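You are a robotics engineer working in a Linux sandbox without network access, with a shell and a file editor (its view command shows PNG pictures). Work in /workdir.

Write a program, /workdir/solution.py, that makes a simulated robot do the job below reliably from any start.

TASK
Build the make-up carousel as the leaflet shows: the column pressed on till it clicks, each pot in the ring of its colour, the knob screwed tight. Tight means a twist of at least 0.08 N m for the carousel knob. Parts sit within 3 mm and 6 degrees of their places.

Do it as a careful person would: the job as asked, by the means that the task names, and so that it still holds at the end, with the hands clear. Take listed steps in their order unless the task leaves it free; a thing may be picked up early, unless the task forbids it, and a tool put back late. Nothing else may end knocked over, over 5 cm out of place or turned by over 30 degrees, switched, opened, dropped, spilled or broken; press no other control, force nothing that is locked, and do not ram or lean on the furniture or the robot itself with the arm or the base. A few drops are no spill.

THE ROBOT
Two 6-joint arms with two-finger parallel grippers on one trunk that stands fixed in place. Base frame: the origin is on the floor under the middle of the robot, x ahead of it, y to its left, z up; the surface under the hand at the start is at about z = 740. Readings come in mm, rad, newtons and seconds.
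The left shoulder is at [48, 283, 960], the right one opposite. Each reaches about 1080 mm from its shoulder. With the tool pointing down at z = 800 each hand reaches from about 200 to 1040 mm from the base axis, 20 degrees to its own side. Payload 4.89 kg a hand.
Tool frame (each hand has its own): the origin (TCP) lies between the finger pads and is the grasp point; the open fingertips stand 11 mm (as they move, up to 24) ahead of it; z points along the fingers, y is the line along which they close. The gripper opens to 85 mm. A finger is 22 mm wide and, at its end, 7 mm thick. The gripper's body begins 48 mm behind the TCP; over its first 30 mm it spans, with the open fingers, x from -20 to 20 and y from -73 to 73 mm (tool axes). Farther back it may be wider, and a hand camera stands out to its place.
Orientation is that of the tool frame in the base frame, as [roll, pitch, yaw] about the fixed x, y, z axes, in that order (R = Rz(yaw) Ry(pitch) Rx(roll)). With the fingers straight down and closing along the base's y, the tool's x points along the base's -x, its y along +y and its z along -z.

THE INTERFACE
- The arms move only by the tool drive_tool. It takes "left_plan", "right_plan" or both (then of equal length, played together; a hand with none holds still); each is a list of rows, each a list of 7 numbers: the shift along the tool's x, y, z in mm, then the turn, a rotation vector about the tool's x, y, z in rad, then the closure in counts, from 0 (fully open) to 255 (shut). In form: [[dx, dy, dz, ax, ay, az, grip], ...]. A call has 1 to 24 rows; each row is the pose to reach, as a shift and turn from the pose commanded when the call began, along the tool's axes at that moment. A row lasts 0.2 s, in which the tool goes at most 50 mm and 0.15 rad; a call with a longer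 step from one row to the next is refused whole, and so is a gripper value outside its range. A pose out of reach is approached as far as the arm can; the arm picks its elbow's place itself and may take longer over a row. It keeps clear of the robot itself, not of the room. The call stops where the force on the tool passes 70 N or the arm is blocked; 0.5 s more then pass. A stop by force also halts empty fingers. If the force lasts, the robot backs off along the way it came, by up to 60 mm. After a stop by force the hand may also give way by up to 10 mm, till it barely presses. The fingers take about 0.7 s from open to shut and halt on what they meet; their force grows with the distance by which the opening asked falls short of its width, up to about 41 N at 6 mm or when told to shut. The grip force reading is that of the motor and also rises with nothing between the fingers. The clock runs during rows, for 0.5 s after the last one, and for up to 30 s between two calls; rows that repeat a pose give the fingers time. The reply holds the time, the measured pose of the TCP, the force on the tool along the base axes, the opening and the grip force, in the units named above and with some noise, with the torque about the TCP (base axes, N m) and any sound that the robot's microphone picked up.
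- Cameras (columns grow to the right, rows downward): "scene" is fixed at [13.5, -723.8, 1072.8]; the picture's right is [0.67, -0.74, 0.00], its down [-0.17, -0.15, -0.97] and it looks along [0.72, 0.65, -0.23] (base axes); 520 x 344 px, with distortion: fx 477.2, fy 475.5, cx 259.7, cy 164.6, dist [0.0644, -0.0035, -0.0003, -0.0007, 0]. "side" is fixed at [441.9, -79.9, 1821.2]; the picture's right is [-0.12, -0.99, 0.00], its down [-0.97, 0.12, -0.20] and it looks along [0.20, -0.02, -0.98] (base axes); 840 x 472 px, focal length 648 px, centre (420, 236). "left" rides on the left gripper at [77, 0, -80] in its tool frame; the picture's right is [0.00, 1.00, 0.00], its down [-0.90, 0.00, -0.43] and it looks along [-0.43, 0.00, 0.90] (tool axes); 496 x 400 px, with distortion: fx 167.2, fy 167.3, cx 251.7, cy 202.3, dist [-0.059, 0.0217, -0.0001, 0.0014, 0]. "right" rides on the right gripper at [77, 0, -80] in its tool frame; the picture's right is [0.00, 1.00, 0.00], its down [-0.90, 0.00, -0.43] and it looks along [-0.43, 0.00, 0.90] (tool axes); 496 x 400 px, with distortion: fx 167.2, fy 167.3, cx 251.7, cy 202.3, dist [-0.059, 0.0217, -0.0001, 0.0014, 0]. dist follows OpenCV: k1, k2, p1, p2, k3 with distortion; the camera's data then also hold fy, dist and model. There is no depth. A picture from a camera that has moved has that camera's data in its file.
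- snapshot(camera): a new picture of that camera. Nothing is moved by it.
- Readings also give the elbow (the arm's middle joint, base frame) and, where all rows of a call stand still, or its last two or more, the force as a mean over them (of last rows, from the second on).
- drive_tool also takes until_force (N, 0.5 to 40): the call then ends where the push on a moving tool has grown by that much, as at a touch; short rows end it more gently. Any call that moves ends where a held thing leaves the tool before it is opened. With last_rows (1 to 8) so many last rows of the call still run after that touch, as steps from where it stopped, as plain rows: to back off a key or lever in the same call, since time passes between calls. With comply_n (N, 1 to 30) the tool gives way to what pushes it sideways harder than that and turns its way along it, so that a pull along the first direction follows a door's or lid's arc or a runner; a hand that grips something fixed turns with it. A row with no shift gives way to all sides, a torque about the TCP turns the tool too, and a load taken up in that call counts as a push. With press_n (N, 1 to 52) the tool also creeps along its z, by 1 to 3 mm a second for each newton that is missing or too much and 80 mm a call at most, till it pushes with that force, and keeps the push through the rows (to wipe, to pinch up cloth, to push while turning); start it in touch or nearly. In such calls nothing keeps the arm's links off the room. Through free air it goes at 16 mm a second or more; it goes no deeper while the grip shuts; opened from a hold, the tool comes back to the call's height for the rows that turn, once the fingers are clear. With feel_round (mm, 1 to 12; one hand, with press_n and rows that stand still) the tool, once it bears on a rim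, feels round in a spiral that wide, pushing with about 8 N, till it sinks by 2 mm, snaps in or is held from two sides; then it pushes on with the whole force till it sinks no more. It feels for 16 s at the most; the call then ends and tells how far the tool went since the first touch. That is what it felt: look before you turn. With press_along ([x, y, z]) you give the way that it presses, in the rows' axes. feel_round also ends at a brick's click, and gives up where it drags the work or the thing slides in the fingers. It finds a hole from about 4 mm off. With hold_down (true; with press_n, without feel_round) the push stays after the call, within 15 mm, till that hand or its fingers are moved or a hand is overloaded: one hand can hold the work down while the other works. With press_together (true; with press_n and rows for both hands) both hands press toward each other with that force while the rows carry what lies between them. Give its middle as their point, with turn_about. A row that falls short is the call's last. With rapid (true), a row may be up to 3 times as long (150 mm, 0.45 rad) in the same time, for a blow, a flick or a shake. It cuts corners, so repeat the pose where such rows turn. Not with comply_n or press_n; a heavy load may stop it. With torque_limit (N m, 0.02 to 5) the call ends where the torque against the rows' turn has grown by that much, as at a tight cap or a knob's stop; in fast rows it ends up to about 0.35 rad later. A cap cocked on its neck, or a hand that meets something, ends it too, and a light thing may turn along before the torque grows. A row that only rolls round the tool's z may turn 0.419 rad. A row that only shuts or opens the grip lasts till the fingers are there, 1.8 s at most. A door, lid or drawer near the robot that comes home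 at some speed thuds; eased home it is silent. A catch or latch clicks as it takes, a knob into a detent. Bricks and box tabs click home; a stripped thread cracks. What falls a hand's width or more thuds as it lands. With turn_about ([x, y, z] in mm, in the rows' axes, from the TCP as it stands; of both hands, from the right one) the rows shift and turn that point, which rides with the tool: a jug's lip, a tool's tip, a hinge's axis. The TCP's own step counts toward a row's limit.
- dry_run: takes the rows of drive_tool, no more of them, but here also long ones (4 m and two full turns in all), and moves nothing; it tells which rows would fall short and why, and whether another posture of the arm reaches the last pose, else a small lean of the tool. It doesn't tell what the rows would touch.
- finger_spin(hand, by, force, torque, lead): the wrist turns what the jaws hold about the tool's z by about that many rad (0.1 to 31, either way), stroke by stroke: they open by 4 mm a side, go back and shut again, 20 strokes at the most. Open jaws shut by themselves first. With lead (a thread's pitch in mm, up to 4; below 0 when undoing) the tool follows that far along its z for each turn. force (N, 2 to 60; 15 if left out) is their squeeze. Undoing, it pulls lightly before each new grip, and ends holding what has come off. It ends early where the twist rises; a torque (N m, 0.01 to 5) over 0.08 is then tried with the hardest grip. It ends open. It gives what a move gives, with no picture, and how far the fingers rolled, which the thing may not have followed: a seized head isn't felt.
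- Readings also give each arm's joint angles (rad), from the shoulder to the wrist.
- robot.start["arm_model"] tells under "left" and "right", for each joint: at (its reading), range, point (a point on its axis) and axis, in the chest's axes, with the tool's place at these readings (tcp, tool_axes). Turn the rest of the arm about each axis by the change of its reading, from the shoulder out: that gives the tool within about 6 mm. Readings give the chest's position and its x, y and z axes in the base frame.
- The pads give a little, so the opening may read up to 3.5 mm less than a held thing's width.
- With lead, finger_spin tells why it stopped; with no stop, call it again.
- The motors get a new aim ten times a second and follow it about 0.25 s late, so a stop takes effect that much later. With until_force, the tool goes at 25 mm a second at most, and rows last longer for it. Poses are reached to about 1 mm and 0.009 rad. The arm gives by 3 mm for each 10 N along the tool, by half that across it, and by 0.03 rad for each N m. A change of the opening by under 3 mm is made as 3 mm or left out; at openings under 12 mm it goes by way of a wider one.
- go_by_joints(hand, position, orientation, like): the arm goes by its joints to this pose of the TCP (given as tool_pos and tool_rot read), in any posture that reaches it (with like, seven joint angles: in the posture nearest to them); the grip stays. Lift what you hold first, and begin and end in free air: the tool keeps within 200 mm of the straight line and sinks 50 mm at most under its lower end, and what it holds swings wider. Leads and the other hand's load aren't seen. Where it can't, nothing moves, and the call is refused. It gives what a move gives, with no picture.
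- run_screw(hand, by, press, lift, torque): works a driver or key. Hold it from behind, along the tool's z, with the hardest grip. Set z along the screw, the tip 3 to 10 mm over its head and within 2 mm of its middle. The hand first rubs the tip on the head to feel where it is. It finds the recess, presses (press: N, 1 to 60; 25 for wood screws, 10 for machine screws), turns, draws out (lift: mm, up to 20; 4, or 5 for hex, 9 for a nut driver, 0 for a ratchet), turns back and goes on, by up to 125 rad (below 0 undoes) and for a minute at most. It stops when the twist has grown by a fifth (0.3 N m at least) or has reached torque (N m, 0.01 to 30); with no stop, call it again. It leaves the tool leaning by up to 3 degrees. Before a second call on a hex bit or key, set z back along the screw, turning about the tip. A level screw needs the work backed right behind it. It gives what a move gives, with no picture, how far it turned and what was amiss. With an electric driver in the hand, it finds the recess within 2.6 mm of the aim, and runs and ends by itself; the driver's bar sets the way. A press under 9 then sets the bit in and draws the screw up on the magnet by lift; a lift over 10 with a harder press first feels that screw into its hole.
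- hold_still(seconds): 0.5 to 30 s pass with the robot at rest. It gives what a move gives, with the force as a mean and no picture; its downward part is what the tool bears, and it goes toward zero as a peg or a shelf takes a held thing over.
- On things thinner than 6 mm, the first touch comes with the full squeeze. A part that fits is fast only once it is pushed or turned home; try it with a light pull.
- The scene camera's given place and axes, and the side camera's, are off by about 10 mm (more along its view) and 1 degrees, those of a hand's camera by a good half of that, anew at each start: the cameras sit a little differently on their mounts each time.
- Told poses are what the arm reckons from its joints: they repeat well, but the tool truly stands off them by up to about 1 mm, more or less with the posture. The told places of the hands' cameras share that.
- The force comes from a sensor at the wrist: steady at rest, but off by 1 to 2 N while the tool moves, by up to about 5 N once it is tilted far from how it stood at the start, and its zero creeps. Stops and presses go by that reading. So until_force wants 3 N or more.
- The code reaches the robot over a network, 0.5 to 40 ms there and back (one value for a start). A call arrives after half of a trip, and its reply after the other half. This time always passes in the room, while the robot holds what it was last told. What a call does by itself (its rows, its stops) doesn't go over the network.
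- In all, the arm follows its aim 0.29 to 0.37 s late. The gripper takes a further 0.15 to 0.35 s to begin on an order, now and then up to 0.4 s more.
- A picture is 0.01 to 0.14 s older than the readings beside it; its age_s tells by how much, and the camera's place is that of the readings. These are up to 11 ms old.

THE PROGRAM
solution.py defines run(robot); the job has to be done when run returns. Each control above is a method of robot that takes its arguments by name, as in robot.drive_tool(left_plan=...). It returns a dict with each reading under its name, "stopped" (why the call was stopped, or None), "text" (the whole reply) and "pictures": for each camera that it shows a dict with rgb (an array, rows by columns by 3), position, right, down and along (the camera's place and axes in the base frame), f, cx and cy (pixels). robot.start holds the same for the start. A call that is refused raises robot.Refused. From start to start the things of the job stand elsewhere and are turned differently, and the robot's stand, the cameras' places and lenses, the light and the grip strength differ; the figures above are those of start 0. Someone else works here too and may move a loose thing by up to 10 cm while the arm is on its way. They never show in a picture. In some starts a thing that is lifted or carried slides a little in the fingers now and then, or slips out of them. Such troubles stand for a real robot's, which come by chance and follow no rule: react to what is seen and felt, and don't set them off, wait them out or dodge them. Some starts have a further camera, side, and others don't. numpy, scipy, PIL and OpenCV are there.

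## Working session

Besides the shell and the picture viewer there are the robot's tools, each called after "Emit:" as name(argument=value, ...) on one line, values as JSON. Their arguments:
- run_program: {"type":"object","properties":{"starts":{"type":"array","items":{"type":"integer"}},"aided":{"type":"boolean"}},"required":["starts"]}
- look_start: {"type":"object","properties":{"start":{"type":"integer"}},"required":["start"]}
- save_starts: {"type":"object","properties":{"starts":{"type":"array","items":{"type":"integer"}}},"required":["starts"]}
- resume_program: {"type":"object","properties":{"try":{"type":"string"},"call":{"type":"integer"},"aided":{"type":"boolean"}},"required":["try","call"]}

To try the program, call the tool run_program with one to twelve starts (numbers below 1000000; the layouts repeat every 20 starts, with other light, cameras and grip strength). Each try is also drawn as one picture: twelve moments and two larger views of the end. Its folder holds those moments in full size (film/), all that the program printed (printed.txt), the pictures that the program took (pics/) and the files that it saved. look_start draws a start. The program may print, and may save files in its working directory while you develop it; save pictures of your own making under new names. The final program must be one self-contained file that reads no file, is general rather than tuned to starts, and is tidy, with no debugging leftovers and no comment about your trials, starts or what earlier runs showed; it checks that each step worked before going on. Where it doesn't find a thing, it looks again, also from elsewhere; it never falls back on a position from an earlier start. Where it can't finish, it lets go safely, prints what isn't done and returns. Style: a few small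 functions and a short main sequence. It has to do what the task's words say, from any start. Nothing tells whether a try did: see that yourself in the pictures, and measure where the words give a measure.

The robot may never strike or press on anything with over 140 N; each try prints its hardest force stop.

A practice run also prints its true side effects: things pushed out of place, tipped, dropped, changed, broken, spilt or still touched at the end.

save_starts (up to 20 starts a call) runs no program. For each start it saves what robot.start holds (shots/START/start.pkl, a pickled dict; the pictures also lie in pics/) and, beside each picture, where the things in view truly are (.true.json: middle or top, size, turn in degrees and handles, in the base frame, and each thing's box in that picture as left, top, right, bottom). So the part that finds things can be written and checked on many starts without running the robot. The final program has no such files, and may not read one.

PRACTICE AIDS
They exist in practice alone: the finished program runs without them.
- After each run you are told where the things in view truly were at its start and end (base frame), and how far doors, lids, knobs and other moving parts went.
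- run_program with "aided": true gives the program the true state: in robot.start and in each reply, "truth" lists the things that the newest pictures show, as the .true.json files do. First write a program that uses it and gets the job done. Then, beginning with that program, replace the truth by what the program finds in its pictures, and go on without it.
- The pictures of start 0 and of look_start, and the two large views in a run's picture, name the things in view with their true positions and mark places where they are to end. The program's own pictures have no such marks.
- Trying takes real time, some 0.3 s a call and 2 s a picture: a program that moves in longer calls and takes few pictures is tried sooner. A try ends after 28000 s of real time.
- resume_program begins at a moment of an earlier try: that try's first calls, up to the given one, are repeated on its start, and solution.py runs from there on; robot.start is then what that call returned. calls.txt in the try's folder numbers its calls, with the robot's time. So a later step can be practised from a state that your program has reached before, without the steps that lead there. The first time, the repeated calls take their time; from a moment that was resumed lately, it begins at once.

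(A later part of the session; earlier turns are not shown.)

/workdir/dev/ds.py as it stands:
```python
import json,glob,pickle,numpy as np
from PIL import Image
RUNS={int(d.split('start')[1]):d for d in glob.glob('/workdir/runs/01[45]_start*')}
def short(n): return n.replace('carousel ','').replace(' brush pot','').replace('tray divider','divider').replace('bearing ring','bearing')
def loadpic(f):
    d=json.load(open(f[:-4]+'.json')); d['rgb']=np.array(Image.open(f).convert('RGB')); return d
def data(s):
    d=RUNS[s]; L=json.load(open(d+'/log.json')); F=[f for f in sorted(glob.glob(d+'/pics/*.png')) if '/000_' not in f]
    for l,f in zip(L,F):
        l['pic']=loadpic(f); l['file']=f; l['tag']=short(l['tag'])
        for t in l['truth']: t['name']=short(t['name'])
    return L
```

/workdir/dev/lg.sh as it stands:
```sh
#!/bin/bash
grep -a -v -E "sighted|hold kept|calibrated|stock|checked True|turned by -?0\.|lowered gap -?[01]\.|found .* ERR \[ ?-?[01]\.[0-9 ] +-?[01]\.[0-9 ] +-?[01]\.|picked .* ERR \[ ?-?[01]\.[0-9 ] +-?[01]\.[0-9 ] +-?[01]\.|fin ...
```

```bash
cd /workdir; cat src/g_job.py
```

```text
# ---------------------------------------------------------------- the job

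def seen(part, place, views, blockers=(), clearly=0.22):
    """Whether the pictures show the part at this place."""
    tinted = part.kind not in COLOURS or colour_share(part.kind, place, views, blockers) > 0.2 + clearly
    return tinted and support(part.shape, place, views, blockers).mean() > clearly


def settled(part, place, views, blockers):
    """A loose part's pose, using that one which rests squarely on the table or the felt has a known height."""
    flat = part.kind == "divider" and abs(place[2, 1]) > 0.9
    axis, half = (place[:3, 1] * np.sign(place[2, 1]), 2) if flat else (place[:3, 2], part.shape.height / 2)
    middle = apply(place, part.shape.middle)
    level = min((TABLE + half, FELT + half), key=lambda height: abs(height - middle[2]))
    if np.linalg.norm(axis - UP) < min(0.07, 2.2 / part.shape.radius) and abs(level - middle[2]) < min(3, half - 0.5):
        square = centred(part.kind, (*middle[:2], level), pose(turn=np.cross(axis, UP)) @ pose(turn=turn_of(place)))
        return refine(part.shape, square, views, (3, 3, 0, 0, 0, 0.1), blockers, spans=(2, 1.5))
    return refine(part.shape, place, views, (3, 3, 1, 0.05, 0.05, 0.05), blockers, spans=(2, 1.5))


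class Builder:
    def __init__(self, robot):
        self.robot = robot
        self.hands = [Hand(robot, "left"), Hand(robot, "right")]
        self.table = self.sighted_by = None

    # ------------------------------------------------------------ moving

    def other(self, hand):
        return self.hands[hand is self.hands[0]]

    def travel(self, hand, target):
        """Bring a hand to a pose, with the other one out of its way."""
        other = self.other(hand)
        if apart(other.aim[:3, 3], other.home[:3, 3]) > 20:
            self.cross(other, other.home)
        self.cross(hand, target)

    def cross(self, hand, target):
        """Go up, across and down, clear of everything on the table."""
        corners = hand.route(target)
        height = max(hand.aim[2, 3], target[2, 3])
        if self.table:
            relief = self.table.relief(hand.load)
            for (start, end), share in itertools.product(zip(corners, corners[1:]), np.linspace(0, 1, 17)):
                tool = between(start, end, share)
                height = max(height, tool[2, 3] + 15 - relief.headroom(hand.cloud(tool), 36 if hand.load else 60))
        hand.go(*[hand.within_reach(shifted(corner, (height - corner[2, 3]) * UP)) for corner in corners], target)

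    def ranked(self, hand, choices, relief):
        """Of (tool pose, opening, cost, tag) choices, the tags of those with room and in reach, best first."""
        costs = [cost + relief.crowding(apply(tool, hand_cloud(opening))) + np.linalg.norm(turn_of(relative(hand.home, tool)))
                 for tool, opening, cost, _ in choices]
        for index in np.argsort(costs):
            tool, *_, tag = choices[index]
            if costs[index] < np.inf and hand.reaches(tool, shifted(tool, 70 * UP)) and relief.headroom(hand.wrist(tool), 9) > 0:
                yield tag

    def hands_for(self, spot):
        return sorted(self.hands, key=lambda hand: apart(hand.base, spot) - 30 * (hand is self.sighted_by))

    # ------------------------------------------------------------ looking

    def view_from(self, hand, tool):
        if self.table:
            tool = shifted(tool, max(0, 25 - self.table.relief(hand.load).headroom(hand.cloud(tool), 24)) * UP)
        self.travel(hand, hand.within_reach(tool))
        return hand.view()

    def look_round(self, hand, spot, height=915):
        hand.set_opening(85, wait=False)
        return [self.view_from(hand, downward((spot[0] + dx, spot[1] + dy, height)))
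                for dx, dy in ((-20, -70 * hand.side), (110, 0), (-20, 70 * hand.side))]

    def survey(self):
        """Pictures of the whole table."""
        views = []
        for hand in self.hands:
            own = [self.view_from(hand, downward((x, hand.side * y - 40, 1000)))
                   for x, y in ((540, 330), (770, 330), (770, 40), (540, 40))]
            hand.white[:] = colour_cast(own)
            views += own
        return views

    def calibrate(self, hand, spot):
        """Find how the hand's camera sits on its mount, from views of the foot from all sides."""
        views = self.look_round(hand, spot, 890)
        for yaw, tilt in ((1.5, 0), (0.7, -0.35), (0, 0), (-0.7, 0.4), (-1.5, 0)):
            tool = downward((0, 0, 925), yaw, tilt)
            eye, ray = apply(tool, (77, 0, -80)), tool[:3, :3] @ (-0.25, 0, 0.97)
            views.append(self.view_from(hand, shifted(tool, (spot - eye + ray * (eye[2] - FELT - 10) / ray[2]) * (1, 1, 0))))
        shape, hand.mount[:] = SHAPES["foot"], 0
        place = refine(shape, pose(spot), views, (20, 20, 5, 0.05, 0.05, 0), spans=(14, 12, 8, 5, 3, 2, 1.5), mount=hand.mount)
        if min(support(shape, place, [view]).mean() for view in views) < 0.35:
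            hand.mount[:] = 0
            raise Trouble(f"the {hand.name} camera doesn't show the foot clearly")

    def get_ready(self):
        """Find the board and the parts, and calibrate the cameras."""
        views = self.survey()
        self.table = Table(views)
        for hand in self.hands[::-1]:
            self.calibrate(hand, self.table["foot"].place[:3, 3])
        self.table = Table(views)

    def fits_near(self, part, spot, views):
        """The poses near a spot in which the pictures show such a part, each with its evidence."""
        kind, blockers, shown = part.kind, self.table.blockers(), False

        def fits(rests, span):
            place, evidence = best_fit(kind, rests, views, span, blockers)
            return [(place, evidence)] * int(evidence > 0 and seen(part, place, views, blockers, 0.3))

        found = fits([(seat, (0.02, 0.02, 0.05), 1) for seat in self.table.seats(part)[:4]], 2) if part.fallen and blockers else []
        for level in self.table.levels(spot):
            guesses = self.table.spots(kind, views, spot[:2] - 140, spot[:2] + 140, level, 6 if kind == "divider" else 3)
            for guess in sorted(guesses, key=lambda guess: apart(guess, spot) * (kind == "divider")):
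                found += fits(usual_rests(kind, guess), {"column": 30, "divider": 24}.get(kind, 14))
                if found and not part.fallen:
                    break
        if part.fallen or not any(seen(part, place, views, blockers, 0.45) for place, _ in found):
            others = [(other.shape, other.place) for other in self.table.lookalikes(part)]
            for guess in [spot] + guesses:
                found += fits(fallen_rests(kind, np.r_[guess[:2], spot[2]], views, others), 8)
        return found

    def recognise(self, part, spot, views):
        """The pose of a loose part near a spot, or None. Its twins only count if it doesn't show itself."""
        if part.fallen and self.table.fitted() and apart(self.table.deck().centre, spot) < 180:
            self.table.follow_turn(views)
        fits = [(self.table.twin_at(part, place), evidence, place) for place, evidence in self.fits_near(part, spot, views)]
        fits = [(evidence * (0.4 if twin else 1), place) for twin, evidence, place in fits if not (twin and twin.fitted)]
        return max(fits, key=lambda fit: fit[0])[1] if fits else None

    def guesses(self, part):
        yield from (part.centre, part.centre)
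        yield from self.table.spots(part.kind, self.survey(), self.table.low, self.table.high)
        if self.table.fitted():
            yield self.table.deck().centre

    def find(self, part):
        """Look for a loose part where it was last, then all over the table. Gives the close views of it."""
        part.tries += 1
        if part.fallen:
            self.table.let_fall(part)
        for spot in self.guesses(part):
            for _ in range(3):
                views = self.look_round(self.hands_for(spot)[0], spot, max(915, spot[2] + 70))
                place = self.recognise(part, spot, views)
                if place is None:
                    break
                self.table.relocate(part, settled(part, place, views, self.table.blockers()))
                if apart(part.centre, spot) < 35:
                    return views
                spot = part.centre
        raise Trouble(f"the {part.kind} is not to be found")

    def sight(self, hand):
        """Measure with this hand's camera where the carousel stands and how it is turned. Gives the views."""
        deck, self.sighted_by = self.table.deck(), None
        top = max(part.place[2, 3] + part.shape.height for part in self.table.fitted())
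        for _ in range(3):
            views = self.look_round(hand, deck.centre, max(880, top + 45))
            blockers = self.table.blockers(deck)
            place, _ = slide(deck.shape, deck.place, views, 8, blockers)
            place[2, 3] = deck.place[2, 3]
            place = refine(deck.shape, place, views, (4, 4, 0, 0, 0, 0), blockers)
            if all(seen(deck, place, [view], blockers) for view in views):
                self.table.move_carousel(pose(place[:3, 3] - deck.place[:3, 3]))
                if deck.kind == "small tray":
                    self.table.read_rings(views)
                self.table.follow_turn(views)
                self.sighted_by = hand
                return views
            for spot in self.table.spots(deck.kind, views, place[:2, 3] - 150, place[:2, 3] + 150, place[2, 3], 1):
                self.table.move_carousel(pose(spot - deck.place[:3, 3]))
        raise Trouble("the carousel is not where it was")

    # ------------------------------------------------------------ picking up and putting down

    def goal_for(self, hand, part, hold, goals):
        """Of the poses that a part so held may go to, the one that suits the hand best, or None."""
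        choices = [(goal @ hold, part.width(hold) + 12, 0, goal) for goal in goals if from_above(goal @ hold)]
        return next(self.ranked(hand, choices, self.table.relief(part)), None)

    def plan(self, part, goals):
        """A hand, hold and opening with which to take a part and bring it to one of its goals(hold), or None."""
        relief = self.table.relief(part)
        choices = [(part.place @ hold, part.width(hold) + play, cost + extra, (hold, part.width(hold) + play))
                   for hold, cost in part.holds() for play, extra in ((18, 0), (9, 30))
                   if relief.headroom(apply(part.place @ hold, hand_cloud(part.width(hold))), 3) > -1.5]
        for hand in self.hands_for(part.centre):
            for hold, opening in self.ranked(hand, choices, relief):
                if self.goal_for(hand, part, hold, goals(hold)) is not None:
                    return hand, hold, opening
        return None

    def pick(self, part, views, hand, hold, opening):
        """Take a last look from just above the part, then grip it."""
        back = pose((apply(np.linalg.inv(hold), part.shape.cloud)[:, 2].min() - fingertip(opening) - 14) * UP)
        hand.set_opening(opening, wait=False)
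        self.travel(hand, part.place @ hold @ back)
        latest, blockers = hand.view(), self.table.blockers()
        place = refine(part.shape, part.place, [latest], (3, 3, 0, 0, 0, 0.02), blockers)
        if not seen(part, place, [latest], blockers) or apart(place[:3, 3], part.place[:3, 3]) > 4:
            raise Trouble(f"the {part.kind} is no longer where it was")
        part.place = settled(part, place, [view for view in views if seen(part, place, [view], blockers)] + [latest], blockers)
        hand.go(part.place @ hold @ back)
        if not hand.move(part.place @ hold, pace=4, until_force=5):
            raise Trouble(f"the fingers touched something beside the {part.kind}")
        hand.set_opening(0)
        if abs(hand.opening - part.width(hold)) > 3.5:
            raise Trouble(f"the fingers didn't close on the {part.kind}")
        hand.load, hand.hold, hand.gripped, hand.clicked, part.fallen = part, hold, hand.opening, False, False
        hand.go(shifted(hand.aim, self.table.way_out(part)), pace=10)

    def carry(self, hand, goal):
        """Bring the held part over a goal."""
        part = hand.load
        rise = max(25, SLIDE + 5 - self.table.relief(part).headroom(apply(goal, part.shape.cloud), 9))
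        self.travel(hand, shifted(goal, rise * UP) @ hand.hold)

    def lower(self, hand, goal, force):
        """Let the held part down to a goal till it bears with this force. Gives how far above the goal that is."""
        target = goal @ hand.hold
        hand.go(shifted(target, (hand.aim - target)[2, 3] * UP))
        hand.move(shifted(target, -10 * UP), pace=3, until_force=force)
        return (hand.tool - target)[2, 3]

    def release(self, hand):
        part, hand.load = hand.load, None
        hand.set_opening(hand.gripped + 12)
        hand.go(hand.within_reach(shifted(hand.aim, (part.shape.height - part.waist + 45) * UP)))

    def put_down(self, hand, spot):
        """Set the held part down on the table: upright if the hold allows it, else lying."""
        goals = hand.load.rests_at(spot, hand.hold)
        goal = self.goal_for(hand, hand.load, hand.hold, goals)
        if goal is None:
            goal = min(goals, key=lambda goal: np.linalg.norm(turn_of(relative(hand.tool, goal @ hand.hold))))
        self.carry(hand, goal)
        self.lower(hand, goal, 4)
        hand.load.place = hand.carried()
        self.release(hand)

    def move_aside(self, part, views, spot):
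        plan = self.plan(part, lambda hold: part.rests_at(spot, hold))
        if plan is None:
            if part.tries > 2:
                self.nudge(part)
            raise Trouble(f"there is no room to grip the {part.kind}")
        self.pick(part, views, *plan)
        self.put_down(plan[0], spot)

    def nudge(self, part):
        """Push a part toward open space with the back of the shut fingers."""
        hand = self.hands_for(part.centre)[0]
        for start, way in itertools.islice(self.ranked(hand, list(self.table.pushes(part)), self.table.relief()), 1):
            hand.set_opening(0, wait=False)
            self.travel(hand, shifted(start, 70 * UP))
            hand.move(start, pace=4, until_force=5)
            hand.move(shifted(start, 65 * way), pace=4, until_force=8)
            hand.go(shifted(hand.aim, -5 * way), shifted(hand.aim, 70 * UP - 5 * way))
            part.fallen = True

    def let_go(self):
        """Free both hands: what they hold is put on the table."""
        for hand in self.hands:
            if hand.load:
                hand.load.place = hand.carried()
                self.put_down(hand, self.table.free_spot(hand.load, [hand]))
            elif hand.closure == 255:
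                hand.set_opening(hand.opening + 14)

    # ------------------------------------------------------------ the leaflet's steps

    def place_foot(self):
        """The foot has to stand level, with room round it for the trays."""
        foot = self.table["foot"]
        views = self.find(foot)
        spot = self.table.free_spot(foot, self.hands)
        if apart(spot, foot.centre) > 1 or lean_of(foot.place) > 0.01:
            self.move_aside(foot, views, spot)
            self.find(foot)
        if lean_of(foot.place) > 0.01:
            raise Trouble("the foot doesn't stand level")
        foot.fitted = True

    def fetch(self, part):
        """Pick a part up for its seat; where it lies badly, it is first stood somewhere else.

        Gives the hand, or None for a part that turns out to be in its seat.
        """
        def seats(hold):
            return self.table.seats(part) if part.kind != "knob" or lean_of(hold) > 3.1 else []

        for _ in range(4):
            views, deck = self.find(part), self.table.deck()
            if part.kind != "column" and self.table.in_seat(part):
                return None
            covers = "tray" in part.kind and apart(part.centre, deck.centre) < part.shape.radius + deck.shape.radius
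            plan = None if covers or lean_of(part.place) > 0.5 else self.plan(part, seats)
            if plan:
                if self.sighted_by is not plan[0]:
                    self.sight(plan[0])
                self.pick(part, views, *plan)
                return plan[0]
            self.move_aside(part, views, self.table.free_spot(part, self.hands_for(part.centre)[:1]))
            self.sighted_by = None
        raise Trouble(f"the {part.kind} doesn't stay upright")

    def insert(self, hand):
        """Let the held part down into its seat, feeling for the way in if it bears on a rim. Gives the seat."""
        part = hand.load
        seat = self.goal_for(hand, part, hand.hold, self.table.seats(part))
        if seat is None:
            raise Trouble(f"there is no room to fit the {part.kind}")
        self.carry(hand, seat)
        if part.kind in POTS:
            seat = self.table.follow_turn([hand.view()], [(part.shape, hand.carried())]) @ seat
        shallow = part.kind in ("knob", *POTS)
        gap = self.lower(hand, seat, 4 if shallow else 7)
        if gap > (3 if shallow else SLIDE):
            hand.press(10, feel_round=4)
            hand.move(shifted(hand.aim, -(gap + 5) * UP), pace=3, until_force=5)
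            gap = (hand.carried() - seat)[2, 3]
        if abs(gap) > SLIDE:
            raise Trouble(f"the {part.kind} doesn't go into its place")
        return seat

    def press_home(self, hand):
        for force in (20, 30, 40, 52):
            if not hand.clicked:
                hand.press(force)
        if not hand.clicked:
            raise Trouble("the column doesn't click")

    def check_seat(self, part, hand):
        """Look whether a fitted part shows clearly in its place, and no higher."""
        views, blockers = self.sight(hand), self.table.blockers(part)
        level = refine(part.shape, part.place, views, (1, 1, 0, 0, 0, 0.02), blockers, spans=(2, 1.5))
        free = refine(part.shape, slide(part.shape, part.place, views, 4, blockers)[0], views, (3, 3, 2, 0.05, 0.05, 0.05), blockers)
        return seen(part, level, views, blockers, 0.33) and apply(free, part.shape.middle)[2] < part.centre[2] + 4

    def fit(self, part):
        """Put a part in its place, unless it is there already, and check it."""
        hand = None if part.fitted else self.fetch(part)
        if hand:
            part.place = self.insert(hand)
            if part.kind == "column":
                self.press_home(hand)
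            if part.kind == "knob":
                hand.spin(2 * np.pi)
                part.place = shifted(part.place, -PITCH * UP)
            self.release(hand)
        part.fitted, part.fallen = True, False
        part.checked = self.check_seat(part, hand or self.sighted_by or self.hands[0]) or part.kind == "column"
        if not part.checked:
            part.fitted, part.fallen = False, True
            raise Trouble(f"the {part.kind} doesn't sit right")

    def fit_all(self, *kinds):
        """Fit the parts of these kinds. One that keeps giving trouble waits for the others."""
        while loose := [part for part in self.table.parts if part.kind in kinds and not part.checked]:
            self.fit(min(loose, key=lambda part: part.tries // 2))

    def approach_column(self, helper):
        """Swing a hand level, beside the carousel. Gives its way in to the column between the trays."""
        middle = self.table["column"].place[:3, 3] + 46 * UP
        self.cross(helper, helper.home)
        for skew in (0.15, 0.35, 0.6, 0):
            toward = unit((middle - helper.base) * (1, 1, 0)) @ pose(turn=-helper.side * skew * UP)[:3, :3]
            grip = frame(middle - 10 * toward, [UP, np.cross(toward, UP), toward])
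            way = [shifted(grip, 140 * UP - 150 * toward), shifted(grip, -115 * toward), grip]
            if all(helper.solve(tool, WRIST_LEVEL) is not None for tool in way) and helper.swing(way[0], WRIST_LEVEL):
                return way
        raise Trouble("the column is out of the other hand's reach")

    def screw_tight(self):
        """One hand holds the column, which would turn along, while the other turns the knob till it is tight."""
        knob = self.table["knob"]
        hand = self.sighted_by or self.hands[0]
        helper = self.other(hand)
        knob.place = shifted(self.table.seats(knob)[0], -THREAD * UP)
        grip = downward(knob.place[:3, 3] + (knob.waist - knob.bite + fingertip(knob.girth)) * UP)
        self.sight(helper)
        way = self.approach_column(helper)
        try:
            helper.set_opening(50, wait=False)
            helper.go(way[1])
            helper.go(way[2], pace=5, until_force=6)
            helper.set_opening(0)
            hand.set_opening(knob.girth + 16, wait=False)
            self.cross(hand, shifted(grip, 40 * UP))
            hand.go(grip, pace=4, until_force=5)
            tight = any(hand.spin(10) and hand.tighten(0.18) for _ in range(8))
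        finally:
            hand.set_opening(knob.girth + 16)
            self.cross(hand, hand.home)
            helper.set_opening(50)
            helper.move(way[1], way[0])
            helper.swing(helper.home, ELBOW_UP)
        if not (tight and self.check_seat(knob, hand)):
            raise Trouble("the knob is not screwed tight")

    def check_pots(self):
        """Turning the knob may have shaken the pots: look at them again."""
        for pot in POTS:
            self.table[pot].checked = False
        self.fit_all(*POTS)

    def withdraw(self):
        for hand in self.hands:
            self.cross(hand, hand.home)

    def keep_trying(self, step, *arguments):
        """Run a step, with empty hands, several times if need be. True once it has worked."""
        for _ in range(14):
            try:
                self.let_go()
                step(*arguments)
                return True
            except (Trouble, ValueError, self.robot.Refused) as trouble:
                print(f"Trouble: {trouble}.")
                self.sighted_by = None
        return False


def run(robot):
    builder = Builder(robot)
    steps = [
        ("find the parts", builder.get_ready),
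        ("stand the foot level", builder.place_foot),
        ("lay the bearing on the foot", builder.fit_all, "bearing"),
        ("put the large tray on", builder.fit_all, "large tray"),
        ("slot the dividers in", builder.fit_all, "divider"),
        ("press the column on till it clicks", builder.fit_all, "column"),
        ("put the small tray on", builder.fit_all, "small tray"),
        ("stand each pot in its ring", builder.fit_all, *POTS),
        ("start the knob on its thread", builder.fit_all, "knob"),
        ("screw the knob tight", builder.screw_tight),
        ("check the pots", builder.check_pots),
    ]
    while steps and builder.keep_trying(*steps[0][1:]):
        steps.pop(0)
    builder.keep_trying(builder.withdraw)
    print(f"Not done: {'; '.join(step[0] for step in steps)}." if steps else "The carousel is built.")
```

```bash
cd /workdir; dev/lg.sh 031_start300 200 | head -80; echo ------; dev/lg.sh 031_start301 200 | tail -40
```

```text
[  58  109.0] found foot at [645.2 -39.3 774. ] lean 0.0 [0.78, 0.9, 0.74]
[  58  109.0] ==== fit bearing
[  64  116.4] found bearing at [517.2 -46.2 755. ] lean 0.0 [0.57, 0.76, 0.59]
[  75  133.2] picked right bearing at [517.6 -46.1 755. ] lean 0.0 open 50.1 steep 0 F [0.1 0.3 0.3]
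[  86  149.4] ==== fit large tray
[  93  162.1] found large tray at [755.1 237.2 771. ] lean 0.0 [0.55, 0.62, 0.53]
[ 104  179.3] picked left large tray at [755.1 237.3 771. ] lean 0.0 open 31.6 steep 0 F [0.6 0.3 0.2]
[ 115  196.4] ==== fit divider
[ 122  211.1] found divider at [ 790.4 -132.1  771. ] lean 0.0 [0.52, 0.83, 0.54]
[ 133  228.1] picked right divider at [ 790.5 -132.2  771. ] lean 0.0 open 4.0 steep 0 F [-0.1  0.3  0.2]
[ 144  245.0] ==== fit divider
[ 150  251.8] found divider at [790.5  11.9 771. ] lean 0.0 [0.52, 0.68, 0.57]
[ 155  260.8] picked right divider at [790.6  11.8 771. ] lean 0.0 open 4.0 steep 0 F [ 0.3 -0.1  0.1]
[ 158  269.3] lowered gap 5.0 goal [592.9 -33.6 782. ] off [0.  0.5] F [-0.8  0.   1.7]
[ 166  278.2] checked False divider at [592.8 -33.5 805. ] lean 0.0 [0.38, 0.18, 0.15]
[ 166  278.2] PRINT Trouble: the divider doesn't sit right.
[ 166  278.2] ==== fit divider
[ 172  284.8] found divider at [592.6 -33.4 806.7] lean 1.7 [0.38, 0.5, 0.49]
[ 179  312.6] checked False divider at [591.3 -33.9 806.7] lean 1.7 [0.3, 0.17, 0.19]
[ 179  312.6] PRINT Trouble: the divider doesn't sit right.
[ 179  312.6] ==== fit divider
[ 186  325.9] found divider at [790.3 -36.1 771. ] lean 0.0 [0.47, 0.66, 0.55]
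[ 197  342.8] picked right divider at [790.5 -36.1 771. ] lean 0.0 open 4.0 steep 0 F [0.1 0.1 0.1]
[ 208  364.1] checked False divider at [640.3 -91.7 805. ] lean 0.0 [0.34, 0.14, 0.3]
[ 208  364.1] PRINT Trouble: the divider doesn't sit right.
[ 208  364.1] ==== fit divider
[ 214  370.7] found divider at [639.4 -91.7 806.6] lean 0.6 [0.41, 0.57, 0.45]
[ 221  403.9] checked False divider at [638.2 -92.1 806.6] lean 0.6 [0.27, 0.2, 0.4]
[ 221  403.9] PRINT Trouble: the divider doesn't sit right.
[ 221  403.9] ==== fit divider
[ 228  417.6] found divider at [790.  -84.1 771. ] lean 0.0 [0.49, 0.7, 0.56]
[ 239  434.8] picked right divider at [790.2 -84.2 771. ] lean 0.0 open 4.0 steep 0 F [0.1 0.1 0.7]
[ 250  456.1] ==== fit divider
[ 256  463.3] found divider at [592.5 -33.2 806.6] lean 1.0 [0.36, 0.49, 0.51]
[ 262  492.7] ==== fit divider
[ 268  498.9] found divider at [639.4 -91.8 806.8] lean 0.4 [0.43, 0.59, 0.44]
[ 274  529.3] ==== fit column
[ 281  542.3] found column at [559.3 164.7 817. ] lean 0.0 [0.57, 0.48, 0.71]
[ 292  562.7] picked left column at [559.3 164.7 817. ] lean 0.0 open 14.0 steep 0 F [ 0.1 -0.3  0.4]
[ 298  575.5] pressed 20 {} [644.6 -39.6 915. ] [0.2 0.1 4.1]
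[ 299  578.1]    reply drive_tool ['heard: snap'] [644.7 -39.2 911.5]
[ 302  581.8] pressed 30 {} [644.6 -38.9 911.6] [ 0.7 -1.9  2.5]
[ 310  591.1] ==== fit small tray
[ 317  603.0] found small tray at [ 735.9 -364.3  773. ] lean 0.0 [0.64, 0.77, 0.65]
[ 328  622.4] picked right small tray at [ 736.2 -364.4  773. ] lean 0.0 open 25.6 steep 0 F [ 0.   0.3 -0.1]
[ 340  644.8] ==== fit yellow
[ 346  653.2] found yellow at [ 537.6 -439.7  765.5] lean 13.4 [0.72, 0.75, 0.75]
[ 348  658.0] PRINT Trouble: the yellow is no longer where it was.
[ 348  658.0] ==== fit yellow
[ 360  672.8] found yellow at [ 558.1 -491.3  760. ] lean 0.0 [0.59, 0.76, 0.62]
[ 371  694.5] picked right yellow at [ 558.7 -491.2  760. ] lean 0.0 open 41.6 steep 0 F [-0.4  0.4  0.2]
[ 383  715.5] ==== fit purple
[ 389  723.2] found purple at [ 630.  -174.2  772. ] lean 0.0 [0.63, 0.73, 0.59]
[ 394  736.3] picked right purple at [ 630.1 -173.9  772. ] lean 0.0 open 34.1 steep 15 F [-0.2 -0.2  0.2]
[ 406  756.1] ==== fit teal
[ 412  763.9] found teal at [ 503.3 -254.1  763.8] lean 14.7 [0.76, 0.8, 0.76]
[ 417  775.6] picked right teal at [ 503.4 -253.9  764.2] lean 14.8 open 50.1 steep 15 F [-0.5 -0.1 -0.1]
[ 429  797.1] ==== fit knob
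[ 436  809.9] found knob at [446.4 211.9 755.5] lean 0.0 [0.72, 0.67, 0.69]
[ 447  828.9] picked left knob at [446.5 212.1 755.5] lean 0.0 open 32.0 steep 0 F [-0.2 -0.3  0.5]
[ 451  857.5]    reply finger_spin ['fingers rolled: 6.283', 'strokes: 3']
[ 470  895.3] helper swung [ 0.3  0.   0.   2.4  0.8 -1.5 -0. ]
[ 483 1062.2]    reply finger_spin ['fingers rolled: 1.623', 'strokes: 3', 'stopped: the twist at the wrist rose to the torque asked for']
[ 484 1066.2] spun True [643.9 -39.7 975.3] [0.  0.  0.2]
[ 487 1070.1] tightened True 0.35 yaw -0.01 helper 27.2 [-0.8 -0.7 -2.8]
[ 498 1092.0] ==== fit purple
[ 504 1099.3] ==== fit teal
[ 510 1106.3] ==== fit yellow
[ 518 1119.9] PRINT The carousel is built.
[ 518 1119.9] END real 1689 s cpu 158 {'drive_tool': 859, 'snapshot': 83, 'finger_spin': 530, 'go_by_joints': 6}
------
[ 309  578.9] ==== fit column
[ 316  591.8] found column at [559.8 166.2 817. ] lean 0.0 [0.66, 0.56, 0.78]
[ 327  612.0] picked left column at [559.8 166.3 817. ] lean 0.0 open 14.0 steep 0 F [-0.4 -1.1 -0.1]
[ 331  622.6]    reply drive_tool ['heard: snap'] [605.8 -61.1 913.4]
[ 333  625.2] pressed 20 {} [605.8 -60.8 913.5] [-0.2 -2.   3.8]
[ 341  635.1] ==== fit small tray
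[ 348  648.1] found small tray at [ 669.7 -298.5  773. ] lean 0.0 [0.61, 0.69, 0.62]
[ 359  666.9] picked right small tray at [ 669.8 -298.5  773. ] lean 0.0 open 25.6 steep 0 F [ 0.   0.  -0.5]
[ 371  689.5] ==== fit yellow
[ 377  697.9] found yellow at [ 474.6 -431.7  760. ] lean 0.0 [0.7, 0.74, 0.72]
[ 382  708.8] picked right yellow at [ 474.7 -431.7  760. ] lean 0.0 open 41.9 steep 0 F [-0.3 -0.1 -0.7]
[ 394  729.7] ==== fit purple
[ 400  737.3] found purple at [ 660.6 -460.3  757. ] lean 90.5 [0.6, 0.74, 0.61]
[ 400  737.3] move aside purple [ 671.  -482.5  740. ]
[ 405  750.3] picked right purple at [ 660.7 -460.2  757.3] lean 89.5 open 33.1 steep 29 F [-2.   1.8 -0.4]
[ 416  769.8] found purple at [ 670.4 -481.5  764. ] lean 0.0 [0.47, 0.38, 0.48]
[ 427  790.8] picked right purple at [ 670.3 -481.4  764. ] lean 0.0 open 33.1 steep 0 F [ 0.1  0.2 -0.5]
[ 439  809.0] checked False purple at [646.9 -43.7 915. ] lean 0.0 [0.32, 0.33, 0.14]
[ 439  809.0] PRINT Trouble: the purple doesn't sit right.
[ 439  809.0] ==== fit teal
[ 445  817.6] found teal at [ 536.5 -243.   765. ] lean 0.0 [0.68, 0.78, 0.71]
[ 456  837.0] picked right teal at [ 536.5 -243.   765. ] lean 0.0 open 48.8 steep 0 F [-0.3  0.  -0.6]
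[ 460  847.8] lowered gap 5.6 goal [ 597.6 -101.6  891. ] off [ 0.3 -0.3] F [-0.4 -0.7 -0.5]
[ 461  865.7]    reply drive_tool ['the right tool went since the first touch: [0.1, -2.3, -1.0]'] [ 597.5 -104.3  924.7]
[ 462  867.0] pressed 10 {'feel_round': 4} [ 598.  -104.7  924.8] [-1.2  1.3  1.5]
[ 471  878.6] ==== fit purple
[ 477  886.0] found purple at [646.8 -43.7 913.8] lean 0.6 [0.4, 0.35, 0.32]
[ 483  907.1] ==== fit knob
[ 490  918.9] found knob at [387.5 225.5 755.5] lean 0.0 [0.72, 0.8, 0.7]
[ 501  939.2] picked left knob at [387.9 225.7 755.5] lean 0.0 open 32.0 steep 0 F [-0.4  0.   0.4]
[ 505  968.3]    reply finger_spin ['fingers rolled: 6.283', 'strokes: 3']
[ 524 1005.8] helper swung [ 0.3 -0.1  0.   2.5  0.8 -1.4 -0. ]
[ 537 1176.7]    reply finger_spin ['fingers rolled: 1.414', 'strokes: 3', 'stopped: the twist at the wrist rose to the torque asked for']
[ 538 1180.8] spun True [606.2 -59.  975.2] [-0.1 -0.1 -0.4]
[ 552 1199.6] tightened True 0.32 yaw -0.08 helper 27.5 [ 3.5 -6.7 -6.1]
[ 563 1222.5] ==== fit yellow
[ 569 1229.6] ==== fit teal
[ 575 1236.9] ==== fit purple
[ 583 1251.2] PRINT The carousel is built.
[ 583 1251.2] END real 1894 s cpu 144 {'drive_tool': 1082, 'snapshot': 86, 'finger_spin': 532, 'go_by_joints': 6}
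```

```bash
cd /workdir; dev/lg.sh 031_start307 200 | head -50; echo ------; dev/lg.sh 031_start308 200 | head -50; cat dev/dbg.py; cat dev/show.py; cat dev/rec.py
```

```text
[  58  109.7] found foot at [ 471.3 -108.9  774. ] lean 0.0 [0.81, 0.86, 0.82]
[  58  109.7] move aside foot [588.6 -62.7 748. ]
[  63  118.5] picked right foot at [ 471.5 -108.9  774. ] lean 0.0 open 15.5 steep 0 F [-0.6  0.9  1.4]
[  74  133.9] found foot at [589.  -63.1 774. ] lean 0.0 [0.82, 0.87, 0.81]
[  74  133.9] ==== fit bearing
[  81  146.5] found bearing at [513.3  16.  755. ] lean 0.0 [0.73, 0.8, 0.79]
[  92  165.0] picked left bearing at [513.5  15.9 755. ] lean 0.0 open 48.5 steep 0 F [ 0.3 -0.3 -0.1]
[ 103  183.1] ==== fit large tray
[ 109  190.2] found large tray at [684.  113.6 771. ] lean 0.0 [0.76, 0.78, 0.7]
[ 114  199.0] picked left large tray at [684.1 113.6 771. ] lean 0.0 open 31.5 steep 0 F [-0.3  0.   0.2]
[ 125  216.8] ==== fit divider
[ 132  231.2] found divider at [ 745.7 -203.1  771. ] lean 0.0 [0.49, 0.79, 0.49]
[ 143  248.8] picked right divider at [ 745.9 -203.1  771. ] lean 0.0 open 4.0 steep 0 F [0.2 0.3 0.2]
[ 154  267.0] ==== fit divider
[ 160  275.1] found divider at [ 745.1 -155.   771. ] lean 0.0 [0.52, 0.82, 0.47]
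[ 165  284.1] picked right divider at [ 745.4 -155.1  771. ] lean 0.0 open 4.0 steep 0 F [ 0.4  0.1 -0.2]
[ 176  302.9] ==== fit divider
[ 182  311.3] found divider at [743.7 -59.  771. ] lean 0.0 [0.45, 0.79, 0.49]
[ 187  320.2] picked right divider at [744.1 -59.1 771. ] lean 0.0 open 4.0 steep 0 F [0.5 0.6 0.4]
[ 198  341.1] ==== fit divider
[ 204  349.6] found divider at [ 733.8 -107.4  771. ] lean 0.0 [0.34, 0.72, 0.33]
[ 209  359.7] picked right divider at [ 733.  -107.4  771. ] lean 0.0 open 4.0 steep 0 F [0.4 0.4 0.2]
[ 212  367.4] lowered gap 29.1 goal [ 574.9 -114.5  782. ] off [-0. -0.] F [0.3 0.5 0.6]
[ 213  378.0]    reply drive_tool ['the right tool went since the first touch: [-3.0, -5.5, -13.0]', 'stopped in row 10 (right hand): it sank and bears again, or is held from two sides; the commanded 
[ 213  378.0] pressed 10 {'feel_round': 4} [ 572.1 -119.9  850.3] [0.7 0.3 0.4]
[ 214  379.1] PRINT Trouble: the divider doesn't go into its place.
[ 219  390.7] ==== fit divider
[ 226  403.7] found divider at [651.9 142.1 771. ] lean 0.0 [0.67, 0.71, 0.73]
[ 237  422.5] picked left divider at [652.1 142.1 771. ] lean 0.0 open 4.0 steep 0 F [-0.1 -0.2  0.3]
[ 248  445.0] ==== fit column
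[ 254  452.1] found column at [512.4  91.1 817. ] lean 0.0 [0.68, 0.56, 0.75]
[ 259  464.7] picked left column at [512.7  91.1 817. ] lean 0.0 open 14.0 steep 0 F [ 0.2 -0.1  0.7]
[ 265  477.2] pressed 20 {} [590.7 -63.1 915.2] [-0.4  0.   4.3]
[ 266  479.8]    reply drive_tool ['heard: snap'] [590.6 -63.  913.2]
[ 269  483.5] pressed 30 {} [590.7 -63.  913.2] [0.3 0.2 2.9]
[ 277  492.8] ==== fit small tray
[ 284  505.4] found small tray at [ 698.  -376.7  773. ] lean 0.0 [0.66, 0.77, 0.67]
[ 295  523.9] picked right small tray at [ 698.1 -376.6  773. ] lean 0.0 open 25.5 steep 0 F [0.3 0.4 0.2]
[ 307  545.6] ==== fit yellow
[ 313  553.5] found yellow at [ 533.1 -476.8  768. ] lean 0.0 [0.72, 0.8, 0.76]
[ 318  564.3] picked right yellow at [ 533.3 -476.8  768. ] lean 0.0 open 41.5 steep 0 F [ 0.3 -0.2  0.8]
[ 330  584.5] ==== fit purple
[ 336  592.2] found purple at [ 590.4 -194.1  772. ] lean 0.0 [0.56, 0.77, 0.69]
[ 341  605.4] picked right purple at [ 590.4 -193.8  772. ] lean 0.0 open 32.8 steep 15 F [ 0.3 -0.3  0. ]
[ 354  628.3] ==== fit teal
[ 360  636.3] found teal at [ 484.5 -280.7  765. ] lean 0.0 [0.73, 0.81, 0.77]
[ 365  647.5] picked right teal at [ 484.8 -280.7  765. ] lean 0.0 open 50.0 steep 0 F [0.2 0.2 0. ]
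[ 377  666.9] ==== fit knob
[ 384  679.7] found knob at [381.1 155.6 755.5] lean 0.0 [0.74, 0.74, 0.72]
[ 395  699.5] picked left knob at [381.6 155.6 755.5] lean 0.0 open 31.5 steep 0 F [ 0.3 -0.5  0.6]
------
[  57  104.8] found foot at [572.3  57.1 774. ] lean 0.0 [0.86, 0.93, 0.82]
[  57  104.8] ==== fit bearing
[  63  111.0] found bearing at [514.5 172.1 755. ] lean 0.0 [0.73, 0.79, 0.78]
[  74  130.4] picked left bearing at [514.5 172.3 755. ] lean 0.0 open 49.6 steep 0 F [0.6 0.  0.7]
[  85  148.9] ==== fit large tray
[  91  155.9] found large tray at [642.8 384.3 771. ] lean 0.0 [0.68, 0.77, 0.65]
[  96  164.2] picked left large tray at [642.8 384.4 771. ] lean 0.0 open 31.6 steep 0 F [-0.1  0.2  0.4]
[ 107  182.2] ==== fit divider
[ 113  190.6] found divider at [739.4 111.  771. ] lean 0.0 [0.58, 0.85, 0.63]
[ 118  199.8] picked left divider at [739.7 111.  771. ] lean 0.0 open 4.0 steep 0 F [0.4 0.9 0.5]
[ 129  218.1] ==== fit divider
[ 136  232.7] found divider at [739.2 -31.7 771. ] lean 0.0 [0.54, 0.88, 0.49]
[ 147  250.1] picked right divider at [739.4 -31.8 771. ] lean 0.0 open 4.0 steep 0 F [-0.2  0.3 -0.3]
[ 158  267.9] ==== fit divider
[ 165  282.6] found divider at [739.2  63.1 771. ] lean 0.0 [0.54, 0.82, 0.62]
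[ 176  299.6] picked left divider at [739.4  63.1 771. ] lean 0.0 open 4.0 steep 0 F [ 0.1 -0.8  1.1]
[ 187  321.0] ==== fit divider
[ 193  329.6] found divider at [726.6  15.3 771. ] lean 0.0 [0.34, 0.63, 0.43]
[ 198  339.6] picked left divider at [726.2  15.1 771. ] lean 0.0 open 4.0 steep 0 F [1.  0.2 0.8]
[ 201  347.8] lowered gap 29.6 goal [566.2 109.3 782. ] off [ 0.6 -0.2] F [ 1.  -0.4  1.1]
[ 202  365.1]    reply drive_tool ['the left tool went since the first touch: [1.1, -2.3, -0.4]'] [567.8 107.1 863. ]
[ 203  366.3] pressed 10 {'feel_round': 4} [567.5 107.3 863.3] [9.3 0.7 3.1]
[ 204  367.3] PRINT Trouble: the divider doesn't go into its place.
[ 209  378.2] ==== fit divider
[ 215  384.6] found divider at [660.5 253.5 771. ] lean 0.0 [0.61, 0.89, 0.72]
[ 226  401.8] picked left divider at [660.7 253.5 771. ] lean 0.0 open 4.0 steep 0 F [0.3 0.  0.2]
[ 237  423.2] ==== fit column
[ 243  430.5] found column at [509.8 264.  817. ] lean 0.0 [0.68, 0.51, 0.68]
[ 248  443.0] picked left column at [509.9 264.  817. ] lean 0.0 open 14.0 steep 0 F [ 0.2 -0.1  0.8]
[ 254  455.8] pressed 20 {} [572.1  57.1 914.3] [ 1.  -0.3  3.5]
[ 255  458.4]    reply drive_tool ['heard: snap'] [573.3  56.7 911.8]
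[ 257  460.9] pressed 30 {} [572.8  57.1 911.8] [ 2. -1.  3.]
[ 265  469.5] ==== fit small tray
[ 272  481.7] found small tray at [ 670.7 -196.8  773. ] lean 0.0 [0.59, 0.72, 0.6]
[ 283  500.6] picked right small tray at [ 670.8 -196.8  773. ] lean 0.0 open 25.2 steep 0 F [-0.4 -0.4 -0.6]
[ 295  523.4] ==== fit yellow
[ 301  531.4] found yellow at [ 404.1 -227.4  760. ] lean 0.0 [0.63, 0.87, 0.7]
[ 306  541.8] picked right yellow at [ 404.3 -227.4  760. ] lean 0.0 open 41.6 steep 0 F [-0.4 -0.4 -0.2]
[ 318  561.5] ==== fit purple
[ 324  569.2] found purple at [ 484.5 -188.8  772. ] lean 0.0 [0.65, 0.8, 0.66]
[ 329  579.0] picked right purple at [ 484.6 -188.8  772. ] lean 0.0 open 33.2 steep 0 F [0.  0.1 0.1]
[ 341  596.4] ==== fit teal
[ 347  604.8] found teal at [507.5 -74.9 765. ] lean 0.0 [0.66, 0.84, 0.71]
[ 352  617.2] picked right teal at [507.3 -74.9 765. ] lean 0.0 open 50.0 steep 0 F [0.1 0.5 0.1]
[ 365  640.9] ==== fit knob
[ 372  652.6] found knob at [484.8 452.4 755.8] lean 179.6 [0.68, 0.69, 0.75]
[ 372  652.6] move aside knob [665. 497. 740.]
[ 377  665.7] picked left knob at [484.8 452.3 756.4] lean 179.7 open 31.6 steep 30 F [-0.1 -0.1  1.8]
[ 388  685.0] found knob at [663.8 490.7 756.7] lean 87.3 [0.61, 0.58, 0.62]
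[ 388  685.0] move aside knob [665. 497. 740.]


# ======== DEBUG (not part of the final program)
import time as _time, traceback as _tb, warnings as _w, pickle as _pk
_w.filterwarnings("ignore")
np.set_printoptions(precision=1, suppress=True, linewidth=220)
_S = dict(truth=[], t=0, pics=[], calls=0, b=None, t0=_time.time(), tc={}, views=[])
def _short(n): return n.replace('carousel ', '').replace(' brush pot', '').replace('tray divider', 'divider').replace('bearing ring', 'bearing')
_print = print
def _log(*a):
    with open('log.txt', 'a') as f: _print(f"[{_S['calls']:4d} {_S['t']:6.1f}]", *a, file=f)
def print(*a): _log('PRINT', *a); _print(f"[{_S['calls']}]", *a)
def _terr(part, place=None):
    place = part.place if place is None else place
    c = apply(place, part.shape.middle); tt = [t for t in _S['truth'] if _short(t['name']) == part.kind]
    if not tt: return f"at {c} lean {np.degrees(lean_of(place)):.1f}"
    t = min(tt, key=lambda t: np.linalg.norm(t['centre'] - c))
    return f"at {c} lean {np.degrees(lean_of(place)):.1f} ERR {c - t['centre']} tt {t['tilt']} yaw {t['yaw']}"
class _Robot:
    def __init__(s, r): s._r = r; s.start = r.start; s.Refused = r.Refused
    def __getattr__(s, name):
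        f = getattr(s._r, name)
        def g(**k):
            _S['calls'] += 1; t0 = _time.time()
            try: r = f(**k)
            except s.Refused as e:
                _log('REFUSED', name, e); raise
            _S['tc'][name] = _S['tc'].get(name, 0) + _time.time() - t0
            _S['t'] = r.get('time_s', _S['t'])
            if name == 'snapshot': _S['truth'] = r.get('truth') or []
            else:
                ex = [l[:150] for l in r['text'].split('\n') if l and not l.startswith(('left_', 'right_', 'chest', 'time_s', 'left joints', 'right joints'))]
                ex = [l for l in ex if 'changed by as much as was asked' not in l]
                if ex: _log('   reply', name, ex, *([np.array(r[q[:-5] + '_tool_pos']) for q in k if q.endswith('_plan')]))
            return r
        return g
def _wrap(cls, name, after=None, before=None):
    f = getattr(cls, name)
    def g(self, *a, **k):
        if before: before(self, *a, **k)
        r = f(self, *a, **k)
        if after: after(r, self, *a, **k)
        return r
    setattr(cls, name, g)
def _sup(part, views, bl=()): return [round(float(support(part.shape, part.place, [v], bl).mean()), 2) for v in views]
def _view(r, h):
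    b = _S['b']
    _S['pics'].append(dict(call=_S['calls'], hand=h.name, tool=h.tool, opening=float(h.opening), mount=h.mount.copy(), white=h.white.copy(), truth=_S['truth'],
        load=h.load.kind if h.load else None, hold=h.hold, parts=[(p.kind, p.place, p.fitted) for p in b.table.parts] if b.table else [], fallen=[p.fallen for p in b.table.parts] if b.table else [], board=(b.table.board, b.table.half, []) if b.table else None, rings=dict(b.table.rings) if b.table else {}))
def _sighted(r, b, h):
    _S['views'] = r; d = b.table.deck()
    _log('sighted', h.name, d.kind, _terr(d), 'turn %.1f' % np.degrees(turn_of(d.place)[2]), _sup(d, r, b.table.blockers(d)))
def _hold(r, b, h, goal):
    if not h.robot.start.get('truth'): return
    h.view(); m = h.load.shape.middle; nom = h.carried()
    tt = [t for t in _S['truth'] if _short(t['name']) == h.load.kind]
    if not tt: return
    slid = apply(np.linalg.inv(h.tool), min((t['centre'] for t in tt), key=lambda c: np.linalg.norm(c - apply(nom, m)))) - apply(np.linalg.inv(h.hold), m)
    _log('hold', 'SLID' if np.linalg.norm(slid) > 2 else 'kept', slid, _terr(h.load, nom))
_wrap(Hand, 'view', _view)
_wrap(Builder, '__init__', lambda r, b, robot: _S.update(b=b))
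_wrap(Builder, 'calibrate', lambda r, b, h, spot: _log('calibrated', h.name, h.mount))
_wrap(Builder, 'get_ready', lambda r, b: _log('stock', b.table.board[:2, 3], ' '.join('%s %.0f,%.0f' % (p.kind, *p.centre[:2]) for p in b.table.parts)))
_wrap(Builder, 'fit', before=lambda b, p: _log('==== fit', p.kind))
_wrap(Builder, 'check_seat', lambda r, b, p, h: _log('checked', r, p.kind, _terr(p), _sup(p, _S['views'], b.table.blockers(p))))
_wrap(Builder, 'find', lambda r, b, p: _log('found', p.kind, _terr(p), _sup(p, r)))
_wrap(Builder, 'sight', _sighted)
_wrap(Table, 'follow_turn', lambda r, t, v, load=(): load and _log('turned by %.1f' % np.degrees(turn_of(r)[2]), 'now %.1f' % np.degrees(turn_of(t.deck().place)[2]), _terr(t.deck())))
_wrap(Builder, 'nudge', lambda r, b, p: _log('nudged', p.kind, p.fallen, [h.tool[:3, 3] for h in b.hands]))
_wrap(Builder, 'move_aside', before=lambda b, p, v, spot: _log('move aside', p.kind, spot))
_wrap(Builder, 'pick', lambda r, b, p, v, h, hold, o: _log('picked', h.name, p.kind, _terr(p), 'open', h.opening, 'steep %.0f' % (180 - np.degrees(lean_of(h.tool))), 'F', h.reading('contact_force')))
_wrap(Builder, 'carry', _hold)
_wrap(Builder, 'lower', lambda r, b, h, goal, *a, **k: _log('lowered gap %.1f' % r, 'goal', goal[:3, 3], 'off', (h.carried())[:2, 3] - goal[:2, 3], 'F', h.reading('contact_force')))
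_wrap(Hand, 'press', lambda r, h, force, *a, **k: _log('pressed', force, k, h.tool[:3, 3], h.reading('contact_force')))
_wrap(Hand, 'spin', lambda r, h, *a: _log('spun', r, h.tool[:3, 3], h.reading('contact_force')))
_wrap(Hand, 'tighten', lambda r, h, *a: _log('tightened', r, h.reading('wrist_torque')[2], 'yaw %.2f' % np.arctan2(-h.tool[0, 1], h.tool[1, 1]), 'helper', _S['b'].other(h).opening, _S['b'].other(h).reading('contact_force')))
_wrap(Builder, 'approach_column', lambda r, b, h: _log('helper swung', h.reading('joint angles')))
_run = run
def run(robot):
    try: _run(_Robot(robot))
    except Exception: print(_tb.format_exc()[-700:])
    _log('END real %.0f s' % (_time.time() - _S['t0']), 'cpu %.0f' % _time.process_time(), {k: round(v) for k, v in _S['tc'].items()})
    _pk.dump(_S['pics'], open('pics.pkl', 'wb'))
exec(open('/workdir/dev/rec.py').read())
# usage: run:call:kind[:which view] ... ; draws the program's estimate (taken from the next record) on the picture
ims=[]
for a in sys.argv[1:]:
    run,call,kind,*w=a.split(':'); R=record(run); call=int(call)
    nxt=R[min([k for k in R if k>call] or [max(R)])]
    ps=[p for k,p,f in nxt['parts'] if k==kind and not f][:1]
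    for l in [last(R,call)[int(i)] for i in (w[0] if w else '012')]:
        v=V(l)
        ims.append(overlay(v,[(SHAPES[kind],ps[0])],half=70,sc=3))
sheet(ims,4,'/workdir/v.png')
exec(open('/workdir/dev/lab.py').read())
import re
def record(run):
    d=glob.glob(f'/workdir/runs/{run}*')[0]; L=pickle.load(open(d+'/pics.pkl','rb')); out={}
    F=[f for f in sorted(glob.glob(d+'/pics/*.png'),key=lambda f:int(f.split('/')[-1].split('_')[0])) if '/000_' not in f]
    for l,f in zip(L,F):
        l['file']=f
        for t in l['truth']: t['name']=short(t['name'])
        out[l['call']]=l
    return out
def V(l): return View(loadpic(l['file']),l['mount'],l['white'],l['tool'],l['opening'])
def tr(l,kind): return [t for t in l['truth'] if t['name']==kind]
def events(run,pat):
    d=glob.glob(f'/workdir/runs/{run}*')[0]
    return [(int(x[1:5]),x[14:].strip()) for x in open(d+'/log.txt') if x[0]=='[' and re.search(pat,x)]
def last(R,call,n=3): return [R[k] for k in sorted(R) if k<=call][-n:]
def mktable(l,board=None):
    T=Table.__new__(Table); T.parts=[]; T.rings=l.get('rings',{})
    for k,p,f in l['parts']:
        q=Part(k,p); q.fitted=f; T.parts.append(q)
    T.low,T.high=np.array([260,-680.]),np.array([1000,600.]); T.fixed=np.zeros((0,3)); T.holders=[]
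    return T
class _R: start=pickle.load(open('/workdir/shots/0/start.pkl','rb')); Refused=KeyError
def mkbuilder(l):
    b=Builder(_R); b.table=mktable(l); return b
def runs(prefix): return sorted(d.split('/')[-1] for d in glob.glob(f'/workdir/runs/{prefix}*'))
_mk=mktable
def mktable(l):
    T=_mk(l)
    for p,f in zip(T.parts,l.get('fallen',[])): p.fallen=f
    if l.get('board'):
        T.board,T.half,_=l["board"]; T.survey_board()
    return T
```

```bash
cd /workdir; cat dev/lab.py | head -60; python3 dev/show.py 031_start307:204:divider 031_start307:207:divider:2 031_start308:193:divider 031_start308:196:divider:2
```

```text
import sys,glob,time
sys.path.insert(0,'/workdir/dev')
from ds import *
for _f in sorted(glob.glob('/workdir/src/[a-y]_*.py')): exec(compile(open(_f).read(),_f,'exec'))
np.set_printoptions(precision=2,suppress=True,linewidth=200)
def toolof(l):
    T=np.eye(4); T[:3,:3]=l['R']; T[:3,3]=l['p']; return T
def mkview(l,mounts): return View(l['pic'],mounts[l['hand']],mounts.get(l['hand']+'w',np.ones(3)),toolof(l),l['opening'])
def overlay(view,items,half=None,sc=4,blockers=(),centre=None):
    P=[view.trace(s,p,blockers)[1] for s,p in items]
    if centre is None: centre=view.project(apply(items[0][1],items[0][0].middle))
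    c=np.round(centre).astype(int)
    if half is None: half=40
    im=cv2.getRectSubPix(np.ascontiguousarray(view.rgb),(2*half+1,2*half+1),(float(np.clip(c[0],0,495)),float(np.clip(c[1],0,399))))
    c=np.clip(c,0,[495,399])
    im=cv2.resize((255*(im/255.)**0.65).astype(np.uint8),None,fx=sc,fy=sc,interpolation=cv2.INTER_CUBIC)
    for pix in P:
        for u in (pix-c+half+0.5)*sc-0.5: cv2.circle(im,(int(round(u[0])),int(round(u[1]))),1,(255,0,0),-1)
    return im
def sheet(ims,cols,out):
    h=max(i.shape[0] for i in ims); w=max(i.shape[1] for i in ims)
    W=np.zeros((h*((len(ims)+cols-1)//cols),w*cols,3),np.uint8)
    for k,i in enumerate(ims): W[k//cols*h:k//cols*h+i.shape[0],k%cols*w:k%cols*w+i.shape[1]]=i
    Image.fromarray(W).save(out)
def truepose(t):
    c=np.array(t['centre']); return pose(c-[0,0,t['size'][2]/2],np.radians(t['yaw'])*UP)
```

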